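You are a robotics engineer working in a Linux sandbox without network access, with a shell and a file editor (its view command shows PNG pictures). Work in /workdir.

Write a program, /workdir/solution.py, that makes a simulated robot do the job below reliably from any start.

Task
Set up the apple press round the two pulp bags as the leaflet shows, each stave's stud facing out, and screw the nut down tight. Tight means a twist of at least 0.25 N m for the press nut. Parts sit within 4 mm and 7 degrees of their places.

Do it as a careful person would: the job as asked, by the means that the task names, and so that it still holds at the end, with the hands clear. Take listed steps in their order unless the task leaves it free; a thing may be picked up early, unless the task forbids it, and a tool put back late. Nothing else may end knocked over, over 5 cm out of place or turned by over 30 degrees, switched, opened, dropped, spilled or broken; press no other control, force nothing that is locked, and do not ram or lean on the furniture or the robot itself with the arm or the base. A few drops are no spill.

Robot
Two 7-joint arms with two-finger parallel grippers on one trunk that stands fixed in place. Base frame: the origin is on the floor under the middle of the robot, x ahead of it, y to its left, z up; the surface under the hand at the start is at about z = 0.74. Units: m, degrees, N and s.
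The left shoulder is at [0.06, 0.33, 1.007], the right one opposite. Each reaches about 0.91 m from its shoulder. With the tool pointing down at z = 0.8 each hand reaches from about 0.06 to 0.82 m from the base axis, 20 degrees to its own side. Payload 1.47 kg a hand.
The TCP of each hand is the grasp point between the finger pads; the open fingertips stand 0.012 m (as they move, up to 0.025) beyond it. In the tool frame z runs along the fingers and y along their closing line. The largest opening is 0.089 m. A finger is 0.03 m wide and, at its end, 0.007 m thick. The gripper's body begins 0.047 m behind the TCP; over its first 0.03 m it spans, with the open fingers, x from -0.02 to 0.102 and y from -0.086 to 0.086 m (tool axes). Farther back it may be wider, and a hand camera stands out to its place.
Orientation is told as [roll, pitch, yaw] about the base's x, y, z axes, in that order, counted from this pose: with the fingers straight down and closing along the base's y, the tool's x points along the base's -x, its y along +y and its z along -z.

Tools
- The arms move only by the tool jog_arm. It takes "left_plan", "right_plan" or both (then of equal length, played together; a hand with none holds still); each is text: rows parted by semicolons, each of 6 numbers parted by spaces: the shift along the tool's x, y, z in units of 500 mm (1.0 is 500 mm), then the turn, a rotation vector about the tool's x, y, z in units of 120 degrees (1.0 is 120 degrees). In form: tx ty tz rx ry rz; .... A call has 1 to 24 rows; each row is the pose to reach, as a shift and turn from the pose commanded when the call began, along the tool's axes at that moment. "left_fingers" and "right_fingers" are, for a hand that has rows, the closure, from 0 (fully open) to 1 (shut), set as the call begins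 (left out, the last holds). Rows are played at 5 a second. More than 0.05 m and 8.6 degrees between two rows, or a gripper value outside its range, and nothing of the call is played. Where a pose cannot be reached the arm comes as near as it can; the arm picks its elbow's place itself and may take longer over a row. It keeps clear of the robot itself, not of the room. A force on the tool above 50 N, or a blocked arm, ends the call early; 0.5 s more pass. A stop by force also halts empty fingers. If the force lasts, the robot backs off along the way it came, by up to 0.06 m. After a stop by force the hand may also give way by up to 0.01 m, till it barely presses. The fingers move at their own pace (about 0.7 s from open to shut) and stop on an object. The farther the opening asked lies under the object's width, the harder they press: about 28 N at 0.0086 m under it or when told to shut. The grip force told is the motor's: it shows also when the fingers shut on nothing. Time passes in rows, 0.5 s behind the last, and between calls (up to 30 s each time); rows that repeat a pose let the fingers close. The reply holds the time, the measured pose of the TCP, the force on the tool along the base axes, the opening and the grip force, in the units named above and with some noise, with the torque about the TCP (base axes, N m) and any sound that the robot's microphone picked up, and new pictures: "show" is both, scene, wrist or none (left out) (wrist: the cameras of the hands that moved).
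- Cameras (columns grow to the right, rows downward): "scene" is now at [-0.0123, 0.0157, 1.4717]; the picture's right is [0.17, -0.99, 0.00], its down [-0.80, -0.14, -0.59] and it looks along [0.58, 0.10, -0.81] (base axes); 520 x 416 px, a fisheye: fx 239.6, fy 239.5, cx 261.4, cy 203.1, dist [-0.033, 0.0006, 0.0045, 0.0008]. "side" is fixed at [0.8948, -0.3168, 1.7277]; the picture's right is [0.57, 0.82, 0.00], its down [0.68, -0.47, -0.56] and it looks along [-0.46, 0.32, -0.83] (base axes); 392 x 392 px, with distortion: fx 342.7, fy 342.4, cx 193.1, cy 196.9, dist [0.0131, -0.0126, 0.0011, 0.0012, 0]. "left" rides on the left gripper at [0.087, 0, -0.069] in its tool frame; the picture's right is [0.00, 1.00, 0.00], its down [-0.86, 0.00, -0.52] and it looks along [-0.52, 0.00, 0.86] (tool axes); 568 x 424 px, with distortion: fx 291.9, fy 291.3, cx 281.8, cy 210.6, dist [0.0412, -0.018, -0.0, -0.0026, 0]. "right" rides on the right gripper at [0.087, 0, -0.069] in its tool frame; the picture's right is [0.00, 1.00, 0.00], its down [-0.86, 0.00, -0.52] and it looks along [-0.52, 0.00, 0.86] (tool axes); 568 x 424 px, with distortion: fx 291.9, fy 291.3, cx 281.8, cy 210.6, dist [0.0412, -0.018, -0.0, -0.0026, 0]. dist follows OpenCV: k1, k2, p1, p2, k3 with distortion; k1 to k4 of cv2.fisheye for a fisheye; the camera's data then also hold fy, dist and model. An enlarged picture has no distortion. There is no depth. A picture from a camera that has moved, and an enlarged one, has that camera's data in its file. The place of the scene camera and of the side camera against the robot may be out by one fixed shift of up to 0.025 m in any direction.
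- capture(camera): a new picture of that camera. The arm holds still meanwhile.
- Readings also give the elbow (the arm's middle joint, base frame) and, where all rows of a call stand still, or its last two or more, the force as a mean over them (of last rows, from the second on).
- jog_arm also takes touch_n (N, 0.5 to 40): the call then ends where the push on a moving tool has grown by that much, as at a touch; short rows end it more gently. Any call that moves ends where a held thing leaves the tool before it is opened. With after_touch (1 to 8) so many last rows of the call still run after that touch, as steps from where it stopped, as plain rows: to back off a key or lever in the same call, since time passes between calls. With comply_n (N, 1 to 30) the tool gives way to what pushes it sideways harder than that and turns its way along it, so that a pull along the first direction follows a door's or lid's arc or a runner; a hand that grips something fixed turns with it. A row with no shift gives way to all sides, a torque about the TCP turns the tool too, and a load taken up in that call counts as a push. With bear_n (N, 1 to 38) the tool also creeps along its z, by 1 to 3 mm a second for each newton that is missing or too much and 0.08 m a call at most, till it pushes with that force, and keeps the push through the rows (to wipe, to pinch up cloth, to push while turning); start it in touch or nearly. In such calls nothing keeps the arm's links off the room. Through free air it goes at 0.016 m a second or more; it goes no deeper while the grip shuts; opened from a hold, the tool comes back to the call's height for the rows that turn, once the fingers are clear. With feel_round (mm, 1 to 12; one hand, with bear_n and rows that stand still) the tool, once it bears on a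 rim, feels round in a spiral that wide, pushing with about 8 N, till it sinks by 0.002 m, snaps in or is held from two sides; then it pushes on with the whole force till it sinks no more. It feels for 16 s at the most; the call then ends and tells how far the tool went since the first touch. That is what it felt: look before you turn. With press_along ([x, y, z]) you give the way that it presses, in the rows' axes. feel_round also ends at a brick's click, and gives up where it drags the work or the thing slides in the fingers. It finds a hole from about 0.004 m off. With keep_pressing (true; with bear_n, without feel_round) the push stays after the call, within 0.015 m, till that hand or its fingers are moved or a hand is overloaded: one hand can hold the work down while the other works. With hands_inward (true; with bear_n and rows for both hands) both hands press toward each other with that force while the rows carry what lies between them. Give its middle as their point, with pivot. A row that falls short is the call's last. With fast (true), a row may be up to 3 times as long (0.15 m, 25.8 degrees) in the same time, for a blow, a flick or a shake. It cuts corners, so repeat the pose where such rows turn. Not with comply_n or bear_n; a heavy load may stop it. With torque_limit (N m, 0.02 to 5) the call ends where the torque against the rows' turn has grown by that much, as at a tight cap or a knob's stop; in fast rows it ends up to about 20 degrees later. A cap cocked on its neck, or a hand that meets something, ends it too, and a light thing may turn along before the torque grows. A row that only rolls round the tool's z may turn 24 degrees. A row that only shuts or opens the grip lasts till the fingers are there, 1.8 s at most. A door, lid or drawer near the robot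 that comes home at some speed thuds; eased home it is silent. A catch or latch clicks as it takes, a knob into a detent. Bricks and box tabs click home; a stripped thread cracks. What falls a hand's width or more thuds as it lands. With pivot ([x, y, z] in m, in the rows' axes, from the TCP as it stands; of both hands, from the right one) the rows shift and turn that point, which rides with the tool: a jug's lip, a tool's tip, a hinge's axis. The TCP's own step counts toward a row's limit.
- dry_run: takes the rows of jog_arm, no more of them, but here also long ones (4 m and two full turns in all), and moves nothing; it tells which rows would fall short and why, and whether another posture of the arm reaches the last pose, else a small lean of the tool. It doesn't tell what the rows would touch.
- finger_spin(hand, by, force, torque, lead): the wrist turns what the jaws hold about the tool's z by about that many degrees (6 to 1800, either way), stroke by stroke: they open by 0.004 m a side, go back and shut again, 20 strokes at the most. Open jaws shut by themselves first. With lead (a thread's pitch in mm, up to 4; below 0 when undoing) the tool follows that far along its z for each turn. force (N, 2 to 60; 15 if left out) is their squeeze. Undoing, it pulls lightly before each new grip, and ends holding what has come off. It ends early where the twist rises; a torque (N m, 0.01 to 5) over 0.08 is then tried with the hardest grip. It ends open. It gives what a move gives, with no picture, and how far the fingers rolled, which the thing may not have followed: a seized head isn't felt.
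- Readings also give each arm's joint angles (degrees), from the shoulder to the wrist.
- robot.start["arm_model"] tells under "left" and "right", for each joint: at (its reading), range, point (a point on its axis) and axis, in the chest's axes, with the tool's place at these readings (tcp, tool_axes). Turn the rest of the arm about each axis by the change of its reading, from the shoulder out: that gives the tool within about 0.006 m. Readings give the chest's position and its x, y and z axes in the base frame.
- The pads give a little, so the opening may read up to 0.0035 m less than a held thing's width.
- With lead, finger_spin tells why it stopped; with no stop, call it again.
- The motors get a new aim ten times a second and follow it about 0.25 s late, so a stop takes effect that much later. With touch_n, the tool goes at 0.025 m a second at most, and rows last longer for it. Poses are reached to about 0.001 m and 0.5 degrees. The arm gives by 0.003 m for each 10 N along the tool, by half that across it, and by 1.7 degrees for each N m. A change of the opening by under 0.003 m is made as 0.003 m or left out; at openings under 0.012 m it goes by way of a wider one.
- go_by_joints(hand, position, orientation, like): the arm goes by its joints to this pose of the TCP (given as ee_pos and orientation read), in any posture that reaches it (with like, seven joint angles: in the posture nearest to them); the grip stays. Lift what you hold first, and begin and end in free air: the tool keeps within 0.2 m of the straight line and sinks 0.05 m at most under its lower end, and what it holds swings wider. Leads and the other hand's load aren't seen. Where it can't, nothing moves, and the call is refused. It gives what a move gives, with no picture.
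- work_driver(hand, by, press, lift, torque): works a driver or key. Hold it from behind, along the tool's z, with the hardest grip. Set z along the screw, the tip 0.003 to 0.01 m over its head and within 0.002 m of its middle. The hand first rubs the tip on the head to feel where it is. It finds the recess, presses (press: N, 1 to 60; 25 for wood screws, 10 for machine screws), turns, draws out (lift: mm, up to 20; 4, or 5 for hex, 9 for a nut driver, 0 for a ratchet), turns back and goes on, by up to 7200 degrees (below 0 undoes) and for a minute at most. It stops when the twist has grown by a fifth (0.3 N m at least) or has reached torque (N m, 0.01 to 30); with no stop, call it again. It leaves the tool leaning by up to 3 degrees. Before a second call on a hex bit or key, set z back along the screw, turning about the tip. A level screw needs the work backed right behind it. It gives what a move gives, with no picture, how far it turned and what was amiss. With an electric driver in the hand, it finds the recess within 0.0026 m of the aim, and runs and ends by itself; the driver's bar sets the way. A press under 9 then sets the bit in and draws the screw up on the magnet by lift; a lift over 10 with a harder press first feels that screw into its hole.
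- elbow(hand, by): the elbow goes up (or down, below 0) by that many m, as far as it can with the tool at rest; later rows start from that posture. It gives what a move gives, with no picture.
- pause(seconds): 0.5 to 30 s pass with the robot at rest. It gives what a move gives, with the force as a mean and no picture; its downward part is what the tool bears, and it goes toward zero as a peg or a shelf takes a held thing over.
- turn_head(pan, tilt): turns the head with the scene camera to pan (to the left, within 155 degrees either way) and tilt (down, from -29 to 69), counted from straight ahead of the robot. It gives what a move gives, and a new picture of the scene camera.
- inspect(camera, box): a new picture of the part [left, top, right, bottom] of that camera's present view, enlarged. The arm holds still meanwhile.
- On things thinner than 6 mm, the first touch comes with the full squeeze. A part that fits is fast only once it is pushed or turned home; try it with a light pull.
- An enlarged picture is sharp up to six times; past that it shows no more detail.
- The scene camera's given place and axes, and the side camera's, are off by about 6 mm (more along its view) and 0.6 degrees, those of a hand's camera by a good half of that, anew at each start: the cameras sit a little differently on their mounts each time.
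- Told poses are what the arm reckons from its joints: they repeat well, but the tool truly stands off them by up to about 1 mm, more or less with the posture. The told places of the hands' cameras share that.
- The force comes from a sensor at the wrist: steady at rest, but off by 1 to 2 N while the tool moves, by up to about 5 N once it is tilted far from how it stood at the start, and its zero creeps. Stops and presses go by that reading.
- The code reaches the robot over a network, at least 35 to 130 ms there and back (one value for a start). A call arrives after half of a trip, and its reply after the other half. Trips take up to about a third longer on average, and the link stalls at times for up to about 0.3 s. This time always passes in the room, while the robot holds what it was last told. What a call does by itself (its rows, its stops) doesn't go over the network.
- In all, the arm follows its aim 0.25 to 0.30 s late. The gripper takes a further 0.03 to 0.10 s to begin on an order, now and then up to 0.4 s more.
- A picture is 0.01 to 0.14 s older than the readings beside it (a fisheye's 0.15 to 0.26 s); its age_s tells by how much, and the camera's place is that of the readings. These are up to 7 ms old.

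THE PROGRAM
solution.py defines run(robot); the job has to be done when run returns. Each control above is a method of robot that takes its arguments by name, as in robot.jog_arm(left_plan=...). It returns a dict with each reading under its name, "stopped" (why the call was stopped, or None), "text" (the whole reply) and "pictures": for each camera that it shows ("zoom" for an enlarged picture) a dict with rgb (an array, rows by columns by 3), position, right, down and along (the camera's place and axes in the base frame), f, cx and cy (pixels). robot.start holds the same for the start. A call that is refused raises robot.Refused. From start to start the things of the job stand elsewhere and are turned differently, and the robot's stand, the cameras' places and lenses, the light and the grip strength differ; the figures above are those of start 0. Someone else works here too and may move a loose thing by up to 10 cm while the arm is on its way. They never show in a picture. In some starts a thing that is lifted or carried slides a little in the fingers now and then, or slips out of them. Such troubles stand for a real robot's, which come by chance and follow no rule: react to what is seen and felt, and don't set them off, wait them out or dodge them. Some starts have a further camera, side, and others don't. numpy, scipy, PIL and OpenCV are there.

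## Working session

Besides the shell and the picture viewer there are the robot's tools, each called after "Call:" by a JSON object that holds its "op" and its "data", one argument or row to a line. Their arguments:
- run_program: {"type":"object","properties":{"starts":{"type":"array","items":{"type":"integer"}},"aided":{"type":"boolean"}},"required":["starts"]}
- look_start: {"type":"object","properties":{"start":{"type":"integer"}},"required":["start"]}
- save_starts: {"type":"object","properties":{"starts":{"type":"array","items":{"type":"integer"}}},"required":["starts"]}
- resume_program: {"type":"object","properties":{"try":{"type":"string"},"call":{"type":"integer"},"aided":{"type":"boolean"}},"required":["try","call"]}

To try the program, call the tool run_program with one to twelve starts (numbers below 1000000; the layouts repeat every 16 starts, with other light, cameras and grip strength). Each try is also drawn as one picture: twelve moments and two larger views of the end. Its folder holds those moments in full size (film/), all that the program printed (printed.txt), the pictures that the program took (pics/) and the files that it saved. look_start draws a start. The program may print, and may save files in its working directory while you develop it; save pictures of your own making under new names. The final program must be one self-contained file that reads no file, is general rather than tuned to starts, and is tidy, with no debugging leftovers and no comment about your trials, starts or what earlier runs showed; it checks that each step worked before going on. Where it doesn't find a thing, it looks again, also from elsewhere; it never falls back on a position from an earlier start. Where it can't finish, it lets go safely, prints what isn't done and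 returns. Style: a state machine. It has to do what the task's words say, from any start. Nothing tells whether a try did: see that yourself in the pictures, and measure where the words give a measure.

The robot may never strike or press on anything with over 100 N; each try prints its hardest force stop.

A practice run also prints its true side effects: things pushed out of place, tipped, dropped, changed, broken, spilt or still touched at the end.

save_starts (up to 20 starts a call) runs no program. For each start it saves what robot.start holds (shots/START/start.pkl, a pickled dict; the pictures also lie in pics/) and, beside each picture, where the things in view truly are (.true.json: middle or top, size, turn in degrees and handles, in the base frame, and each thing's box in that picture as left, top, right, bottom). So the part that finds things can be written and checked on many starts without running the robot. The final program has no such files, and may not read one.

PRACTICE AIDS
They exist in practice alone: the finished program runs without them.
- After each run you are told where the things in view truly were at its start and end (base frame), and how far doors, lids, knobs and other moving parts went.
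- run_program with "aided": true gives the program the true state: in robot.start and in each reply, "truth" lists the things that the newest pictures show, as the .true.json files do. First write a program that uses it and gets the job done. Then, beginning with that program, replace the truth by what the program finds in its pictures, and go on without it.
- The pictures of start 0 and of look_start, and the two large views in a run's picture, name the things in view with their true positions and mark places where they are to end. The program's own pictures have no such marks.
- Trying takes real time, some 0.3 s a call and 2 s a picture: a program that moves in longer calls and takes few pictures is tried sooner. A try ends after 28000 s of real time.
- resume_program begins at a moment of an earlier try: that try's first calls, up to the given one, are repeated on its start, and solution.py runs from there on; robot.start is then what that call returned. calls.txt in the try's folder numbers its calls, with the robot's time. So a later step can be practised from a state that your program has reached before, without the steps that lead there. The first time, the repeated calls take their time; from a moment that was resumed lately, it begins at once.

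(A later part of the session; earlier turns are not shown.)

```bash
cd /workdir; cat src/c_views.py src/d_search.py
```

```text
# ---------------------------------------------------------------- pictures and edge fitting

class Camera:
    """A hand camera: where it sits on the tool, and how it shows colours."""

    def __init__(self, picture, tool):
        axes = np.column_stack([picture['right'], picture['down'], picture['along']])
        self.mount = self.told = inverse(tool) @ pose(Rotation.from_matrix(axes).as_matrix(), picture['position'])
        self.f, self.centre = picture['f'], np.array([picture['cx'], picture['cy']])
        self.size = np.array(picture['rgb'].shape[1::-1])
        self.table_tone = None

    def learn_colours(self, views):
        self.table_tone = table_tone(views)
        colours.cache_clear()

    def aimed(self, eye, target, yaw, above=6):
        """Tool pose that shows the target a little above the picture's middle, turned by yaw."""
        along = unit(np.subtract(target, eye))
        return frame(eye, np.cross(along, turn(Z, yaw)[:3, 1]), along) @ turn(X, -above) @ inverse(self.mount)

    def window(self, tool, target, radius):
        """The part of the picture that holds a ball round the target."""
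        x = place(inverse(tool @ self.mount), target)
        half = np.clip(radius / x[2] * self.f / self.size[1], 1 / 12, 1 / 2) * self.size
        middle = np.clip(x[:2] / x[2] * self.f + self.centre, half, self.size - half)
        return np.concatenate([middle - half, middle + half]).round().astype(int).tolist()


class View:
    """One picture without distortion, with the state of the hand that took it."""

    def __init__(self, picture, camera, tool, opening):
        self.camera, self.tool, self.opening = camera, tool, opening
        self.f, self.centre = picture['f'], np.array([picture['cx'], picture['cy']])
        self.rgb = picture['rgb']
        self.size = np.array(self.rgb.shape[1::-1])
        self.lens = np.array([[self.f, 0, self.centre[0]], [0, self.f, self.centre[1]], [0, 0, 1]])
        if 'dist' in picture:
            given = self.lens.copy()
            given[1, 1] = picture['fy']
            maps = cv2.initUndistortRectifyMap(given, np.asarray(picture['dist']), None, self.lens,
                                               self.size.tolist(), cv2.CV_32FC1)
            self.rgb = cv2.remap(self.rgb, *maps, cv2.INTER_CUBIC, borderMode=cv2.BORDER_REPLICATE)

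    def smooth(self):
        return cv2.GaussianBlur(self.rgb.astype(np.float32), (0, 0), 0.6)

    @property
    def pose(self):
        return self.tool @ self.camera.mount

    def project(self, points):
        """Pixels and depths of points in the base frame."""
        q = place(inverse(self.pose), points)
        return q[..., :2] / np.maximum(q[..., 2:], 1e-3) * self.f + self.centre, q[..., 2]

    def frames(self, points, border):
        pixels, depth = self.project(points)
        return (depth > 0.02) & (pixels > border).all(-1) & (pixels < self.size - 1 - border).all(-1)

    def shows(self, points, border=3, blockers=()):
        """Which points are in the picture, and not behind the own fingers or a blocker."""
        seen, eye = self.frames(points, border), self.pose[:3, 3]
        for solids, T in [(fingers(whole_mm(self.opening)), self.tool), *blockers]:
            rays, to_middle = unit(points - eye), place(T, solids.middle) - eye
            near = seen & (np.linalg.norm(np.cross(rays, to_middle), axis=-1) < solids.radius)
            if near.any():
                seen[near] = ~solids.hides(place(inverse(T), eye), place(inverse(T), points[near]))
        return seen


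def sample(image, pixels):
    pixels = pixels.astype(np.float32)
    return cv2.remap(image, pixels[..., 0], pixels[..., 1], cv2.INTER_LINEAR,
                     borderMode=cv2.BORDER_REPLICATE)


def find_edges(view, pixels, along, reach):
    """For each pixel, the offset across `along` to the best edge within reach, and its contrast."""
    step = max(0.5, reach / 10)
    offsets = step * np.arange(-np.ceil(reach / step) - 2, np.ceil(reach / step) + 3)
    across = along[:, ::-1] * [-1, 1]
    line = pixels[:, None] + offsets[:, None] * across[:, None]
    colour = sum(sample(view.smooth, line + s * along[:, None]) for s in (-1.5, 0, 1.5)) / 3
    change = colour[:, 2:] - colour[:, :-2]
    grey = change.mean(2, keepdims=True)
    slope = np.sqrt(grey[..., 0] ** 2 + 3 * ((change - grey) ** 2).sum(2))
    slope /= colour.mean((1, 2))[:, None] + 25
    before, peak, after = slope[:, :-2], slope[:, 1:-1], slope[:, 2:]
    offsets = offsets[2:-2]
    merit = np.sqrt(peak) * (peak >= before) * (peak > after) * np.exp(-0.8 * (offsets / reach) ** 2)
    i, k = np.arange(len(pixels)), merit.argmax(1)
    bend = np.minimum(before[i, k] - 2 * peak[i, k] + after[i, k], -1e-9)
    offset = offsets[k] + step * np.clip((before[i, k] - after[i, k]) / (2 * bend), -0.5, 0.5)
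    return offset, peak[i, k] * (merit[i, k] > 0)


def visible_edges(shape, T, view, blockers):
    """Which of the shape's edge points a view should show."""
    eye = place(inverse(T), view.pose[:3, 3])
    sight = unit(eye - shape.points)
    one, other = (sight * shape.normals).sum(1), (sight * shape.others).sum(1)
    seen = (np.maximum(one, other) > 0.12) & (shape.sharp | (np.minimum(one, other) < 0))
    seen &= abs((sight * shape.tangents).sum(1)) < 0.93
    if seen.any():
        seen[seen] = ~shape.hides(eye, shape.points[seen])
        seen[seen] = view.shows(place(T, shape.points[seen]), 5, blockers)
    return seen


class Match:
    """How the edges in one view lie against a shape's edges, as weighted linear equations.

    `rows @ x = gaps` asks for the twist x of the shape, in its own frame, that closes the gaps.
    """

    def __init__(self, shape, T, view, reach, seen):
        points, tangents = shape.points[seen], shape.tangents[seen]
        pixels, depth = view.project(place(T, points))
        along = unit(view.project(place(T, points + 0.1 * MM * tangents))[0] - pixels)
        pixel = np.median(depth) / view.f
        reach = max(reach, 1.5 * pixel)
        offset, contrast = find_edges(view, pixels, along, reach / pixel)
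        across = along[:, ::-1] * [-1, 1]
        slant = (across * (pixels - view.centre)).sum(1) / view.f
        normal = np.column_stack([across, -slant]) @ (inverse(T) @ view.pose)[:3, :3].T
        self.rows = np.hstack([normal, np.cross(points, normal)])
        self.gaps = offset * depth / view.f
        clear = np.clip((contrast - 0.02) / 0.06, 0, 1)
        self.scale = max(0.5 * pixel, 0.3 * reach)
        self.trust = clear / (1.5 * pixel + 0.4 * MM) ** 2
        self.agreement = clear * np.exp(-0.5 * (self.gaps / (0.6 * pixel + 0.3 * MM)) ** 2)


def solve_matches(matches, maps, spread, towards):
    """Robust least squares for unknowns x with a prior; `maps` give each match's twist from x."""
    rows = np.vstack([m.rows @ A for m, A in zip(matches, maps)])
    gaps, trust = (np.concatenate([getattr(m, k) for m in matches]) for k in ('gaps', 'trust'))
    scale = np.concatenate([np.full(len(m.gaps), m.scale) for m in matches])
    prior, x = spread ** -2.0, np.zeros(len(spread))
    for widen in (2.0, 1.4, 1.0, 1.0):
        weight = trust / (1 + ((rows @ x - gaps) / (widen * scale)) ** 2) ** 2
        information = rows.T @ (rows * weight[:, None]) + np.diag(prior)
        x = np.linalg.solve(information, rows.T @ (weight * gaps) + prior * towards)
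    return x


def spread(x, y, z, about_x, about_y, about_z):
    """How far a pose may be out along and about its own axes (millimetres, degrees)."""
    return np.concatenate([np.array([x, y, z]) * MM, np.radians([about_x, about_y, about_z])]) + 1e-6


class Fit:
    """A shape's pose fitted to the edges in some views.

    `quality` is the share of the edges due to be seen that were found, and `count` their number. `cover`
    is for the share of the shape that has the right colour. Each view may be shifted a little, as the
    arm that carries it stands off.
    """

    def __init__(self, shape, guess, views, allowed, reaches=(4, 2.5, 1.5, 1), blockers=(), play=0.5):
        self.pose, self.quality, self.count, self.cover = guess, 0.0, 0, 0.0
        slips = np.zeros((len(views), 3))
        for k, reach in enumerate([*reaches, reaches[-1]]):
            if k in (0, len(reaches) - 1):
                seen = [visible_edges(shape, self.pose, view, blockers) for view in views]
            used = [i for i in range(len(views)) if seen[i].sum() > 3]
            if not used:
                return
            matches = [Match(shape, self.pose @ shift(slips[i]), views[i], reach * MM, seen[i]) for i in used]
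            maps = np.tile(np.eye(6, 6 + slips.size), (len(used), 1, 1))
            for A, i in zip(maps, used):
                A[:3, 6 + 3 * i:9 + 3 * i] = np.eye(3)
            spreads = np.concatenate([allowed, np.full(slips.size, play * MM)])
            towards = np.concatenate([untwist(inverse(self.pose) @ guess), -slips.ravel()])
            x = solve_matches(matches, maps, spreads, towards)
            self.pose = self.pose @ twist(x[:6])
            slips += x[6:].reshape(-1, 3)
        agreement = np.concatenate([m.agreement for m in matches])
        self.quality, self.count = agreement.sum() / (len(agreement) + 8), len(agreement)

    @property
    def merit(self):
        return self.quality + self.cover

    def convinces(self, quality):
        return self.quality > quality and self.cover > 0.4


def adjoint(T):
    """Matrix that takes a twist in the frame T to the frame that T is given in."""
    A = np.kron(np.eye(2), T[:3, :3])
    A[:3, 3:] = np.cross(T[:3, 3], T[:3, :3].T).T
    return A


def calibrate(press, views):
    """Fits the cameras' mounts and the press's pose together, by the press and the open fingers."""
    cameras = list(dict.fromkeys(view.camera for view in views))
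    first_slip = 6 + 6 * len(cameras)
    spreads = np.concatenate([spread(10, 10, 0.3, 0.02, 0.02, 5),
                              np.tile(spread(4, 4, 4, 0.4, 0.4, 0.4), len(cameras)),
                              np.tile(spread(0.5, 0.5, 0.5, 0.05, 0.05, 0.05), len(views))])
    state, guess = np.zeros(len(spreads)), press
    for camera in cameras:
        camera.mount = camera.told
    for step, reach in enumerate((8, 7, 6, 5, 4, 3, 2.5, 2, 1.5, 1, 1)):
        matches, maps = [], []
        for i, view in enumerate(views):
            mount, slip = 6 + 6 * cameras.index(view.camera), first_slip + 6 * i
            shown = press @ twist(state[slip:slip + 6])
            for shape, T, moves in ((PRESS, shown, (0, slip)), (FINGERTIPS, view.tool, ())):
                seen = visible_edges(shape, T, view, ()) if moves else view.frames(place(T, shape.points), 5)
                if seen.sum() > 3 and (step > 2 or not moves):
                    matches.append(Match(shape, T, view, reach * MM, seen))
                    maps.append(np.zeros((6, len(state))))
                    maps[-1][:, mount:mount + 6] = -adjoint(inverse(T) @ view.pose)
                    for column in moves:
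                        maps[-1][:, column:column + 6] = np.eye(6)
        state += solve_matches(matches, maps, spreads, -state)
        press = guess @ twist(state[:6])
        for k, camera in enumerate(cameras):
            camera.mount = camera.told @ twist(state[6 + 6 * k:12 + 6 * k])
    return press, np.concatenate([m.agreement for m in matches]).mean()


# ---------------------------------------------------------------- finding things by their colours

WOOD, PALE, RED, WHITE, GREY = np.eye(5, dtype=np.float32)
CELL = 4 * MM


def tones(rgb):
    """Redness, yellowness and lightness on a log scale."""
    red, green, blue = np.moveaxis(np.log(np.maximum(rgb, 0) + 6), -1, 0)
    return np.stack([red - green, green - blue, (red + green + blue) / 3], -1)


def table_tone(views):
    """The commonest colour on the bench as these views show it."""
    spots = np.mgrid[0.3:0.7:0.01, -0.55:0.55:0.01, TABLE:TABLE + 0.5].reshape(3, -1).T
    found = np.vstack([tones(sample(v.smooth, v.project(spots[v.shows(spots)])[0][None])[0]) for v in views])
    tone = np.median(found, 0)
    for within in (0.12, 0.08):
        tone = np.median(found[np.linalg.norm((found - tone)[:, :2], axis=1) < within], 0)
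    return tone.astype(np.float32)


def silhouette(view, solids, T, grow):
    mask = np.zeros(view.size[::-1], np.uint8)
    for piece in solids.pieces:
        corners, depth = view.project(place(T, piece))
        if (depth > 0.01).any():
            cv2.fillConvexPoly(mask, cv2.convexHull(corners[depth > 0.01].round().astype(np.int32)), 1)
    return cv2.dilate(mask, np.ones((2 * grow + 1,) * 2)) > 0


@functools.lru_cache(20)
def colours(view):
    """How much each pixel looks like each colour; grey counts in thin lines only."""
    def ramp(x, start, end):
        return np.clip((x - start) / (end - start), 0, 1)
    red, yellow, light = np.moveaxis(tones(view.smooth) - view.camera.table_tone, -1, 0)
    wood = ramp(yellow, 0.06, 0.16) * ramp(red - 0.45 * yellow, -0.16, -0.09) * ramp(red - yellow, 0.2, 0.05)
    pale = ramp(light, 0.15, 0.45) * ramp(red, 0.0, -0.07) * ramp(yellow, -0.12, -0.04)
    white = ramp(light, 0.1, 0.35) * ramp(yellow, -0.02, -0.09)
    grey = ramp(red + yellow, -0.08, -0.22) * ramp(light, 0.2, 0.0)
    grey = cv2.morphologyEx(grey, cv2.MORPH_TOPHAT, np.ones((int(view.f / 12),) * 2))
    return np.dstack([wood, pale, ramp(red - yellow, 0.15, 0.4), white, grey])


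def unexplained(view, colour, known):
    """A colour's share in each pixel and that pixel's weight, leaving out the fingers and known parts."""
    maps, weight = colours(view), 1 - silhouette(view, fingers(whole_mm(view.opening)), view.tool, 4).astype(np.float32)
    for part in known:
        mask = silhouette(view, *part.body, 1)
        weight[mask] *= np.clip(1 - maps[mask] @ (part.kind.colour > 0), 0, 1)
    return np.dstack([maps @ colour * weight, weight])


def coverage(shape, T, colour, views, blockers):
    """The share of a shape that has its colour, just inside its edges."""
    points = place(T, shape.points - 2 * MM * unit(shape.normals + shape.others))
    pixels = [view.project(points[view.shows(points, 3, blockers)])[0].round().astype(int) for view in views]
    found = np.concatenate([colours(view)[at[:, 1], at[:, 0]] @ colour for view, at in zip(views, pixels)])
    return found.sum() / (len(found) + 1)


class Rest:
    """A way for a shape to lie over the origin, and the turns to try it in.

    The part of the shape that tells it best lies higher than `above` and at an x under `before`.
    """

    def __init__(self, shape, span, step, tipped=np.eye(4), height=0.0, above=0.0, before=1.0):
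        middle, lowest = place(tipped, shape.middle), place(tipped, shape.corners)[:, 2].min()
        self.shape, self.pose = shape, shift(-middle[0], -middle[1], height - lowest) @ tipped
        self.yaws, self.above, self.before = np.arange(0, span, step) - span // 2, above, before

    def probes(self):
        """Some points inside the shape, and some a little outside that it seldom covers from above."""
        points = self.shape.scatter(20000, 8 * MM)
        points = points[(place(self.pose, points)[:, 2] > self.above) & (points[:, 0] < self.before)]
        distance = self.shape.distance(points)
        inside, outside = points[distance < -0.5 * MM], points[(distance > 3 * MM) & (distance < 8 * MM)][:600]
        eyes = place(inverse(self.pose), level(circle(0.25, 8, 22), 0.45))
        covered = np.mean([self.shape.hides(eye, 2 * outside - eye) for eye in eyes], 0)
        return place(self.pose, inside[:48]), place(self.pose, outside[covered < 0.55][:64])


class Space:
    """A grid over a part of the bench that tells in what share of the views each cell has a colour."""

    def __init__(self, views, low, high, colour, known):
        self.low = np.array([*low, TABLE])
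        self.size = np.ceil(np.subtract(high, low) / CELL).astype(int)
        self.maps = [(view, unexplained(view, colour, known)) for view in views]
        self.layers = {}

    def layer(self, k):
        if k not in self.layers:
            grid = np.array([[0, CELL, self.low[0]], [CELL, 0, self.low[1]], [0, 0, TABLE + k * CELL], [0, 0, 1]])
            total = sum(cv2.warpPerspective(maps, view.lens @ inverse(view.pose)[:3] @ grid, self.size[::-1].tolist(),
                                            flags=cv2.INTER_LINEAR | cv2.WARP_INVERSE_MAP) for view, maps in self.maps)
            self.layers[k] = total[..., 0] / (total[..., 1] + 0.5)
        return self.layers[k]

    def likeness(self, inside, outside):
        """For each place on the bench, how full of the colour the inside probes are and how free the others."""
        edge = int(abs(np.vstack([inside, outside])).max() / CELL) + 2
        shares = np.zeros((2, *self.size + 2 * edge), np.float32)
        for share, points in zip(shares, (inside, outside)):
            for i, j, k in np.round(points / CELL).astype(int):
                share[edge - i:, edge - j:][:self.size[0], :self.size[1]] += self.layer(k)
            share /= len(points)
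        return (shares[0] ** 2 * (1 - shares[1]))[edge:-edge, edge:-edge]

    def guesses(self, rests):
        """The likeliest places for a shape in turn, each as a list of poses with the best first."""
        stances = [turn(Z, yaw) @ rest.pose for rest in rests for yaw in rest.yaws]
        maps = np.array([self.likeness(*(turned(points, yaw) for points in rest.probes))
                         for rest in rests for yaw in rest.yaws])
        best = maps.max(0)
        peaks = np.argwhere((best == ndimage.maximum_filter(best, 5)) & (best > 0.05))
        for peak in sorted(peaks, key=lambda peak: -best[tuple(peak)]):
            corner = np.maximum(peak - 2, 0)
            near = maps[:, corner[0]:peak[0] + 3, corner[1]:peak[1] + 3]
            poses = []
            for k in np.argsort(-near.max((1, 2)))[:12]:
                cell = corner + np.unravel_index(near[k].argmax(), near[k].shape)
                poses.append(shift(self.low + [*cell * CELL, 0]) @ stances[k])
            yield poses


def best_views(views, point, count):
    """The views that show a point largest and nearest to their middle."""
    def merit(view):
        x = place(inverse(view.pose), point)
        return view.f * x[2] / (x @ x)
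    return sorted((view for view in views if view.shows(point[None])[0]), key=merit, reverse=True)[:count]
```

```bash
cd /workdir; cat src/e_kinds.py src/f_bench.py
```

```text
# ---------------------------------------------------------------- the kinds of things

class Grasp:
    """A way to hold a part, from where the fingertips' middle goes (millimetres, in the part's frame).

    The fingers may stop short of that by up to `short`; `cost` tells how much other grasps are preferred.
    """

    def __init__(self, tip, closing, way, width, short, cost):
        self.width, self.short, self.cost = width * MM, short * MM, cost
        self.pose = frame(np.multiply(tip, MM), closing, way) @ shift(0, 0, -fingertip(self.width))


def grasps(tip, closing, way, width, lean=0, short=0, cost=0.0):
    """A grasp that leans about its closing line, with the hand either way round."""
    way = turn(closing, lean)[:3, :3] @ way
    return [Grasp(tip, side * closing, way, width, short, cost + abs(lean) / 60) for side in (1, -1)]


def stave_grasps():
    """By the faces at the top end, as a stave is set in; the same at the bottom end; and all other ways."""
    setting, reverse = (
        joined(*[grasps((0, side * aside, end * (56 - depth)), X, -end * Z, 10, side * end * lean,
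                        cost=abs(lean - 21) / 40)
                 for side in (1, -1) for lean, depth, aside in ((21, 18, 4), (28, 17, 6), (16, 16, 0), (36, 11, 6))])
        for end in (1, -1))
    for grasp in setting + reverse:
        seen_end_on = inverse(grasp.pose)[0, 3] < 0
        grasp.cost += 1.2 * seen_end_on
    flat = joined(*[grasps((face * (6.5 - abs(lean) / 5), 0, z), Y, face * X, 30, lean, 6, abs(z + 4) / 25)
                    for face in (1, -1) for z in (-4, 4, -12, 12, -22, 22, -34, 34, -46, 46)
                    for lean in (0, 14, -14, 28, -28) if abs(z) < 40 or face * lean * z <= 0])
    on_edge = joined(*[grasps((0, edge * 8, z), X, edge * Y, 10, lean, 6, 0.3)
                       for edge in (1, -1) for z in (-4, -22, -40) for lean in (0, 25, -25)])
    steep = joined(*[grasps((0, 0, z), Y, face * X, 30, lean, 0, 0.2 + abs(z + 8) / 25)
                     for face in (1, -1) for z in (-8, -24, -40, 30) for lean in (45, -45, 65, -65)])
    return setting, reverse, flat + on_edge + steep


def bag_grasps():
    return joined(*[grasps((30, side * aside, 56), X, -Z, 38, -side * lean, cost=(aside - 24) / 10)
                    for side in (1, -1) for aside in (24, 26) for lean in (10, 22)])


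def hoop_grasps():
    return joined(*[grasps((0, side * 91, 1.5 + abs(lean) / 4), X, -Z, 18, lean, 2)
                    for side in (1, -1) for lean in (0, 15, -15)])


def plate_grasps():
    return joined(*[grasps((x, 0, z), Y, -Z, 68, lean, cost=cost) for x, z, lean, cost in (
        (19, 27, 12, 0), (19, 30, 0, 0.3), (16, 30, 12, 0.4), (17, 31, 24, 0.4), (17, 33, -12, 0.8))])


def bridge_grasps():
    return joined(*[grasps((0, y, 7 + abs(lean) / 5), X, -Z, 40, lean, 6, abs(y) / 30)
                    for y in (0, 20, -20, 36, -36) for lean in (0, 20, -20)])


def washer_grasps():
    return joined(*[grasps((0, 0, 1.3), turn(Z, a)[:3, 0], -Z, 36, short=2) for a in range(0, 180, 20)])


def nut_grasps():
    return grasps((0, 0, 4), X, -Z, 30, short=6) + grasps((0, 0, 6), Y, -Z, 58, short=4, cost=1.0)


def turns(step, span=360):
    return [turn(Z, a) for a in range(0, span, step)]


class Kind:
    """What all parts of one kind have in common.

    `rests` are the ways they may lie, `sure` is the quality of a fit that leaves no doubt, and
    `lookalikes` are small changes of pose that a fit may have missed. `seats` lists their places on the
    press, each in all its turns. A part is lined up at `entry` from its seat, in its own frame, and then
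    goes straight down, held by one of the `setting` grasps. `slack` is the room to leave at each open
    finger, and `stances` are the ways to put a part down. A part that stops less than `leeway` over its
    seat slips in by itself, and the fingers need no room for the last `drop` of the way.
    """

    def __init__(self, name, shape, count, colour, rests, sure=0.6, lookalikes=(), seats=(), entry=(0, 0, 0),
                 setting=(), other=(), slack=(4.5, 3, 2), stances=(np.eye(4),), leeway=4, drop=0):
        self.name, self.shape, self.count, self.colour, self.rests = name, shape, count, colour, rests
        self.sure, self.lookalikes, self.seats, self.entry = sure, lookalikes, seats, np.multiply(entry, MM)
        self.setting, self.grasps, self.slack = setting, [*setting, *other], np.multiply(slack, MM)
        self.stances, self.leeway, self.drop = stances, leeway * MM, drop * MM


def seats_at(height, *groups):
    return [[raised(T, height * MM) for T in group] for group in groups]


STAVE_RESTS = [Rest(BOARD, 180, 7.5, turn(Y, 90), height * MM) for height in (3, 16)] + [
    Rest(BOARD, 360, 7.5 if slope < 40 else 15, turn(Y, 90 - slope), 2 * MM) for slope in (10, 20, 32, 48, 70)] + [
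    Rest(BOARD, 180, 15), Rest(BOARD, 180, 7.5, turn(X, 90))]
STAVE_TWINS = [np.eye(4), turn(X, 180), turn(Y, 180), turn(Z, 180)]
STAVE_TOPS, STAVE_BOTTOMS, STAVE_SIDES = stave_grasps()
HALVES = [turn(Z, 90)], [turn(Z, -90)]

BASES = Kind('press base', PRESS, 1, RED, (), lookalikes=turns(6, 36))
LEAFLETS = Kind('leaflet', LEAFLET, 1, WHITE, [Rest(LEAFLET, 90, 2, before=30 * MM)], 0.4,
                [shift(0, y * MM, 0) for y in (-30, -15, 15, 30)])
RACKS = Kind('rack', RACK, 2, PALE + 0.6 * WOOD, [Rest(RACK, 180, 4, above=20 * MM)],
             lookalikes=[shift(0, y * MM, 0) for y in (-48, -20, -10, 10, 20, 48)]
             + [shift(x * MM, 0, 0) for x in (-16, -8, 8, 16)])
TRAYS = Kind('tray', TRAY, 1, WHITE, [Rest(TRAY, 180, 6, above=6 * MM)], 0.5,
             [turn(Z, 90)] + [shift(*by * MM, 0) for by in circle(10, 6)])
BAGS = Kind('bag', BAG, 2, PALE + 0.8 * WOOD, [Rest(BAG, 360, 8, height=2 * MM, above=68 * MM)], 0.5,
            [shift(x * MM, 0, 0) @ T for x in (-8, 8) for T in turns(360)] + [shift(0.058, 0, 0) @ turn(Z, 180)],
            seats_at(36, *HALVES), (12, 0, 26), bag_grasps(), slack=(6, 4))
STAVES = Kind('stave', STAVE, 10, WOOD, STAVE_RESTS, 0.62,
              [shift(0, 0, z * MM) for z in (-18, -9, 9, 18)] + [shift(x * MM, 0, 0) for x in (-9, 9)]
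              + [turn(Z, a) for a in (-25, 25, 90)],
              seats_at(92, *[[turn(Z, a) @ shift(SOCKET_RADIUS, 0, 0)] for a in SOCKET_ANGLES]), (22, 0, 28),
              STAVE_TOPS, STAVE_BOTTOMS + STAVE_SIDES, stances=[turn(Y, a) for a in range(0, 360, 90)], leeway=11)
HOOPS = Kind('hoop', HOOP, 1, GREY, [Rest(HOOP, 180, 6)], 0.55, turns(10, 180), seats_at(121.5, turns(180)),
             (0, 0, 45), hoop_grasps())
PLATES = Kind('half plate', PLATE, 2, WOOD, [Rest(PLATE, 360, 10)], 0.6, [shift(0.06, 0, 0) @ turn(Z, 180)],
              seats_at(116, *HALVES), (14, 0, 42), plate_grasps())
BRIDGES = Kind('bridge', BRIDGE, 1, PALE + 0.5 * WOOD, [Rest(BRIDGE, 180, 7.5)], 0.6, (),
               seats_at(158, turns(180)), (0, 0, 62), bridge_grasps())
WASHERS = Kind('washer', WASHER, 1, WHITE, [Rest(WASHER, 1, 1)], 0.55, (), seats_at(182, turns(30)),
               (0, 0, 38), washer_grasps(), leeway=13, drop=6)
NUTS = Kind('nut', NUT, 1, RED, [Rest(NUT, 180, 12)], 0.55, turns(30, 180), seats_at(203, turns(30)),
            (0, 0, 17), nut_grasps())
KINDS = BASES, LEAFLETS, RACKS, BAGS, TRAYS, BRIDGES, HOOPS, WASHERS, NUTS, PLATES, STAVES

# The leaflet's steps: a kind of part, and the seats to fill with it.
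STEPS = [(BAGS, (0, 1)), (STAVES, range(5)), (STAVES, range(5, 10)), (HOOPS, (0,)), (PLATES, (0, 1)),
         (BRIDGES, (0,)), (WASHERS, (0,)), (NUTS, (0,))]


# ---------------------------------------------------------------- what is known of the bench

BRASS = 0.38
STUD_PROBES = STUD + MM * np.vstack([level(circle(radius, 6), x)[:, [2, 0, 1]]
                                     for x in (-1.5, 0, 1.5, 2.5) for radius in (1, 2.4)])


class Setback(Exception):
    """A step did not work out."""


class Part:
    """A thing on the bench, in a hand or in its seat."""

    def __init__(self, kind, T):
        self.kind, self.shape, self.pose = kind, kind.shape, T
        self.seat, self.stud_seen = None, False

    @property
    def middle(self):
        return place(self.pose, self.shape.middle)

    @property
    def body(self):
        return self.shape, self.pose


def overlaps(shape, T, others):
    """Whether a good bit of the shape would lie inside other things."""
    core = place(T, shape.core)
    return sum((other.distance(place(inverse(U), core)) < 0).sum() for other, U in others) > 0.1 * len(core)


def stud_mark(T, views, blockers):
    """How much like brass the spot for a stave's stud looks; not a number if it is out of sight."""
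    marks = []
    for view in views:
        points = place(T, STUD_PROBES)
        points = points[view.shows(points, 3, [*blockers, (BOARD, T)])]
        if len(points) >= 12:
            red, yellow, _ = (tones(sample(view.smooth, view.project(points)[0][None])[0]) - view.camera.table_tone).T
            marks.append(np.percentile(yellow - 1.2 * red, 60))
    return np.median(marks) if marks else np.nan


def find_stud(stave, views, blockers, resting=True):
    """Turns a stave's pose so that its stud is where the views show it, or else where it is likeliest.

    A stave that rests on its stud has that end a little higher.
    """
    twins = np.array([stave.pose @ twin for twin in STAVE_TWINS])
    marks = np.array([stud_mark(T, views, blockers) for T in twins])
    odds = 4 * twins[:, 2, 2] - twins[:, 2, 0] if resting and not stave.stud_seen else np.array([3, 0, 1, 2])
    best = np.argmax(odds + 20 * (marks > BRASS) - 20 * (marks < BRASS))
    stave.stud_seen = (marks > BRASS).sum() == 1 or (stave.stud_seen and best == 0)
    stave.pose = twins[best]


class Bench:
    """The parts found so far."""

    def __init__(self):
        self.parts, self.vacated = [], []

    @property
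    def press(self):
        return next(iter(self.of(BASES)), None)

    def of(self, kind):
        return [part for part in self.parts if part.kind is kind]

    def loose(self, kind):
        return [part for part in self.of(kind) if part.seat is None]

    def strays(self):
        """The parts that are on the press but not in a seat."""
        return [part for part in self.parts if part.seat is None and part.kind.grasps
                and np.linalg.norm((part.middle - self.press.pose[:3, 3])[:2]) < 0.09 and part.middle[2] > TABLE + 0.035]

    def missing(self, kind):
        return kind.count - len(self.of(kind))

    def bodies(self, *spare):
        return [part.body for part in self.parts if part not in spare]

    def neighbours(self, parts):
        """The loose parts of other kinds that lie near any of these."""
        return [other for other in self.parts if other.seat is None and other.kind.grasps and other not in parts
                and gap(*other.body, [part.body for part in parts], 0.04) < 0.04]

    def move_press(self, T):
        """Takes a new pose for the press, and for all that sits on it."""
        change, self.press.pose = T @ inverse(self.press.pose), T
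        for part in self.parts:
            if part.seat is not None:
                part.pose = change @ part.pose

    def fit(self, kind, guesses, views, spare=(), blockers=()):
        """The best fit of a resting part from any of the guesses, tried against its lookalikes."""
        views = best_views(views, place(guesses[0], kind.shape.middle), 6) or views
        allowed = spread(8, 6, 6, 6, 10, 12) if kind is STAVES else spread(6, 6, 1, 0.3, 0.3, 8)
        blockers = self.bodies(*spare) + list(blockers)

        def best(poses):
            fits = [Fit(kind.shape, T, views, allowed, (6, 4, 2.5, 1.5), blockers) for T in poses]
            for fit in fits:
                fit.cover = coverage(kind.shape, fit.pose, kind.colour, views, blockers)
            return max(fits, key=lambda fit: fit.merit)
        fit = best(guesses)
        if fit.quality > 0.6 * kind.sure and kind.lookalikes:
            fit = best([fit.pose] + [fit.pose @ change for change in kind.lookalikes])
        return fit

    def search(self, kind, views, low, high, effort):
        """Adds what the views show of the missing parts of a kind. More effort tries more, and asks less."""
        guesses = Space(views, low, high, kind.colour, self.parts).guesses(kind.rests)
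        fits = []
        for poses in itertools.islice(guesses, 2 * self.missing(kind) + 1 + 6 * effort):
            taken = [(kind.shape, fit.pose) for fit in fits if fit.quality > kind.sure + 0.1]
            if not overlaps(kind.shape, poses[0], taken):
                fits.append(self.fit(kind, poses[:3 + 4 * effort], views))
        for fit in sorted(fits, key=lambda fit: -fit.merit):
            good = fit.convinces(kind.sure - 0.04 * effort)
            if good and self.missing(kind) and not overlaps(kind.shape, fit.pose, self.bodies()):
                self.parts.append(Part(kind, fit.pose))
                if kind is STAVES:
                    find_stud(self.parts[-1], views, self.bodies(self.parts[-1]))

    def find_press(self, views):
        """Looks for the press base anew; its sockets leave ten turns open, and its spout tells which."""
        space = Space(views, (0.25, -0.45), (0.85, 0.45), RED, ())
        bowl, round_it = np.vstack([circle(radius, 48) for radius in (50, 80, 95)]), circle(110, 64)
        likeness = space.likeness(level(bowl, 50) * MM, level(round_it, 50) * MM)
        spot = space.low[:2] + CELL * np.array(np.unravel_index(likeness.argmax(), likeness.shape))
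        guesses = [on_table(*spot + by * MM, yaw) for by in (0, *circle(8, 6)) for yaw in (-12, 0, 12)]
        fit = self.fit(BASES, guesses, views, self.parts)
        if fit.convinces(0.45):
            return max((fit.pose @ T for T in turns(36)), key=lambda T: coverage(SPOUT, T, RED, views, ()))
        return None

    def refind_press(self, views):
        fit = self.fit(BASES, [self.press.pose], views, [self.press])
        found = fit.pose if fit.convinces(BASES.sure) else self.find_press(views)
        if found is None:
            raise Setback('the press base is not in sight')
        self.move_press(found)

    def refit_press(self, view):
        """Trims the press's pose to how a near view shows it."""
        for out, reaches in ((1.5, (2.5, 1.5, 1, 1)), (6, (8, 5, 3, 1.5, 1))):
            fit = Fit(PRESS, self.press.pose, [view], spread(out, out, 0.5, 0.01, 0.01, out / 2), reaches,
                      self.bodies(self.press))
            if fit.quality > BASES.sure:
                self.move_press(fit.pose)
                return
        if fit.count > 60 and fit.quality < 0.4:
            raise Setback('the press base is not where it was')

    def is_seated(self, part, seat, views):
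        """Whether the views show a part near enough to its seat."""
        fit = Fit(part.shape, seat, views, spread(3, 3, 3, 3, 3, 5), (4, 2.5, 1.5, 1), self.bodies(part))
        return (fit.quality > part.kind.sure - 0.1 and apart(fit.pose, seat)[1] < 5.5
                and np.linalg.norm(place(fit.pose, part.shape.middle) - place(seat, part.shape.middle)) < 3.5 * MM)

    def refit(self, part, views):
        """Measures a resting part again; tells whether it is still about where it was."""
        fit = self.fit(part.kind, [part.pose], views, [part])
        if not fit.convinces(part.kind.sure - 0.08):
            return False
        part.pose = fit.pose
        if part.kind is STAVES:
            find_stud(part, views, self.bodies(part))
        return True

    def survey(self, views, low, high):
        """Measures the loose things that the views show again, and searches an area for those that are missing."""
        for part in [part for part in self.parts if part.seat is None and part.kind is not BASES]:
            outline = place(part.pose, part.shape.points[::5])
            shown = sum(view.shows(outline, 20, self.bodies(part)).mean() > 0.5 for view in views)
            if shown >= 2 and not self.refit(part, views):
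                self.parts.remove(part)
        for effort in range(3):
            for kind in KINDS:
                if self.missing(kind):
                    self.search(kind, views, low, high, effort)

    def spans(self, spots):
        """Which spots lie among the things that stand on the bench, and so on its top."""
        hull = ConvexHull([part.middle[:2] for part in self.parts] + self.vacated).equations
        return (spots @ hull[:, :2].T + hull[:, 2]).max(-1) < 0
```

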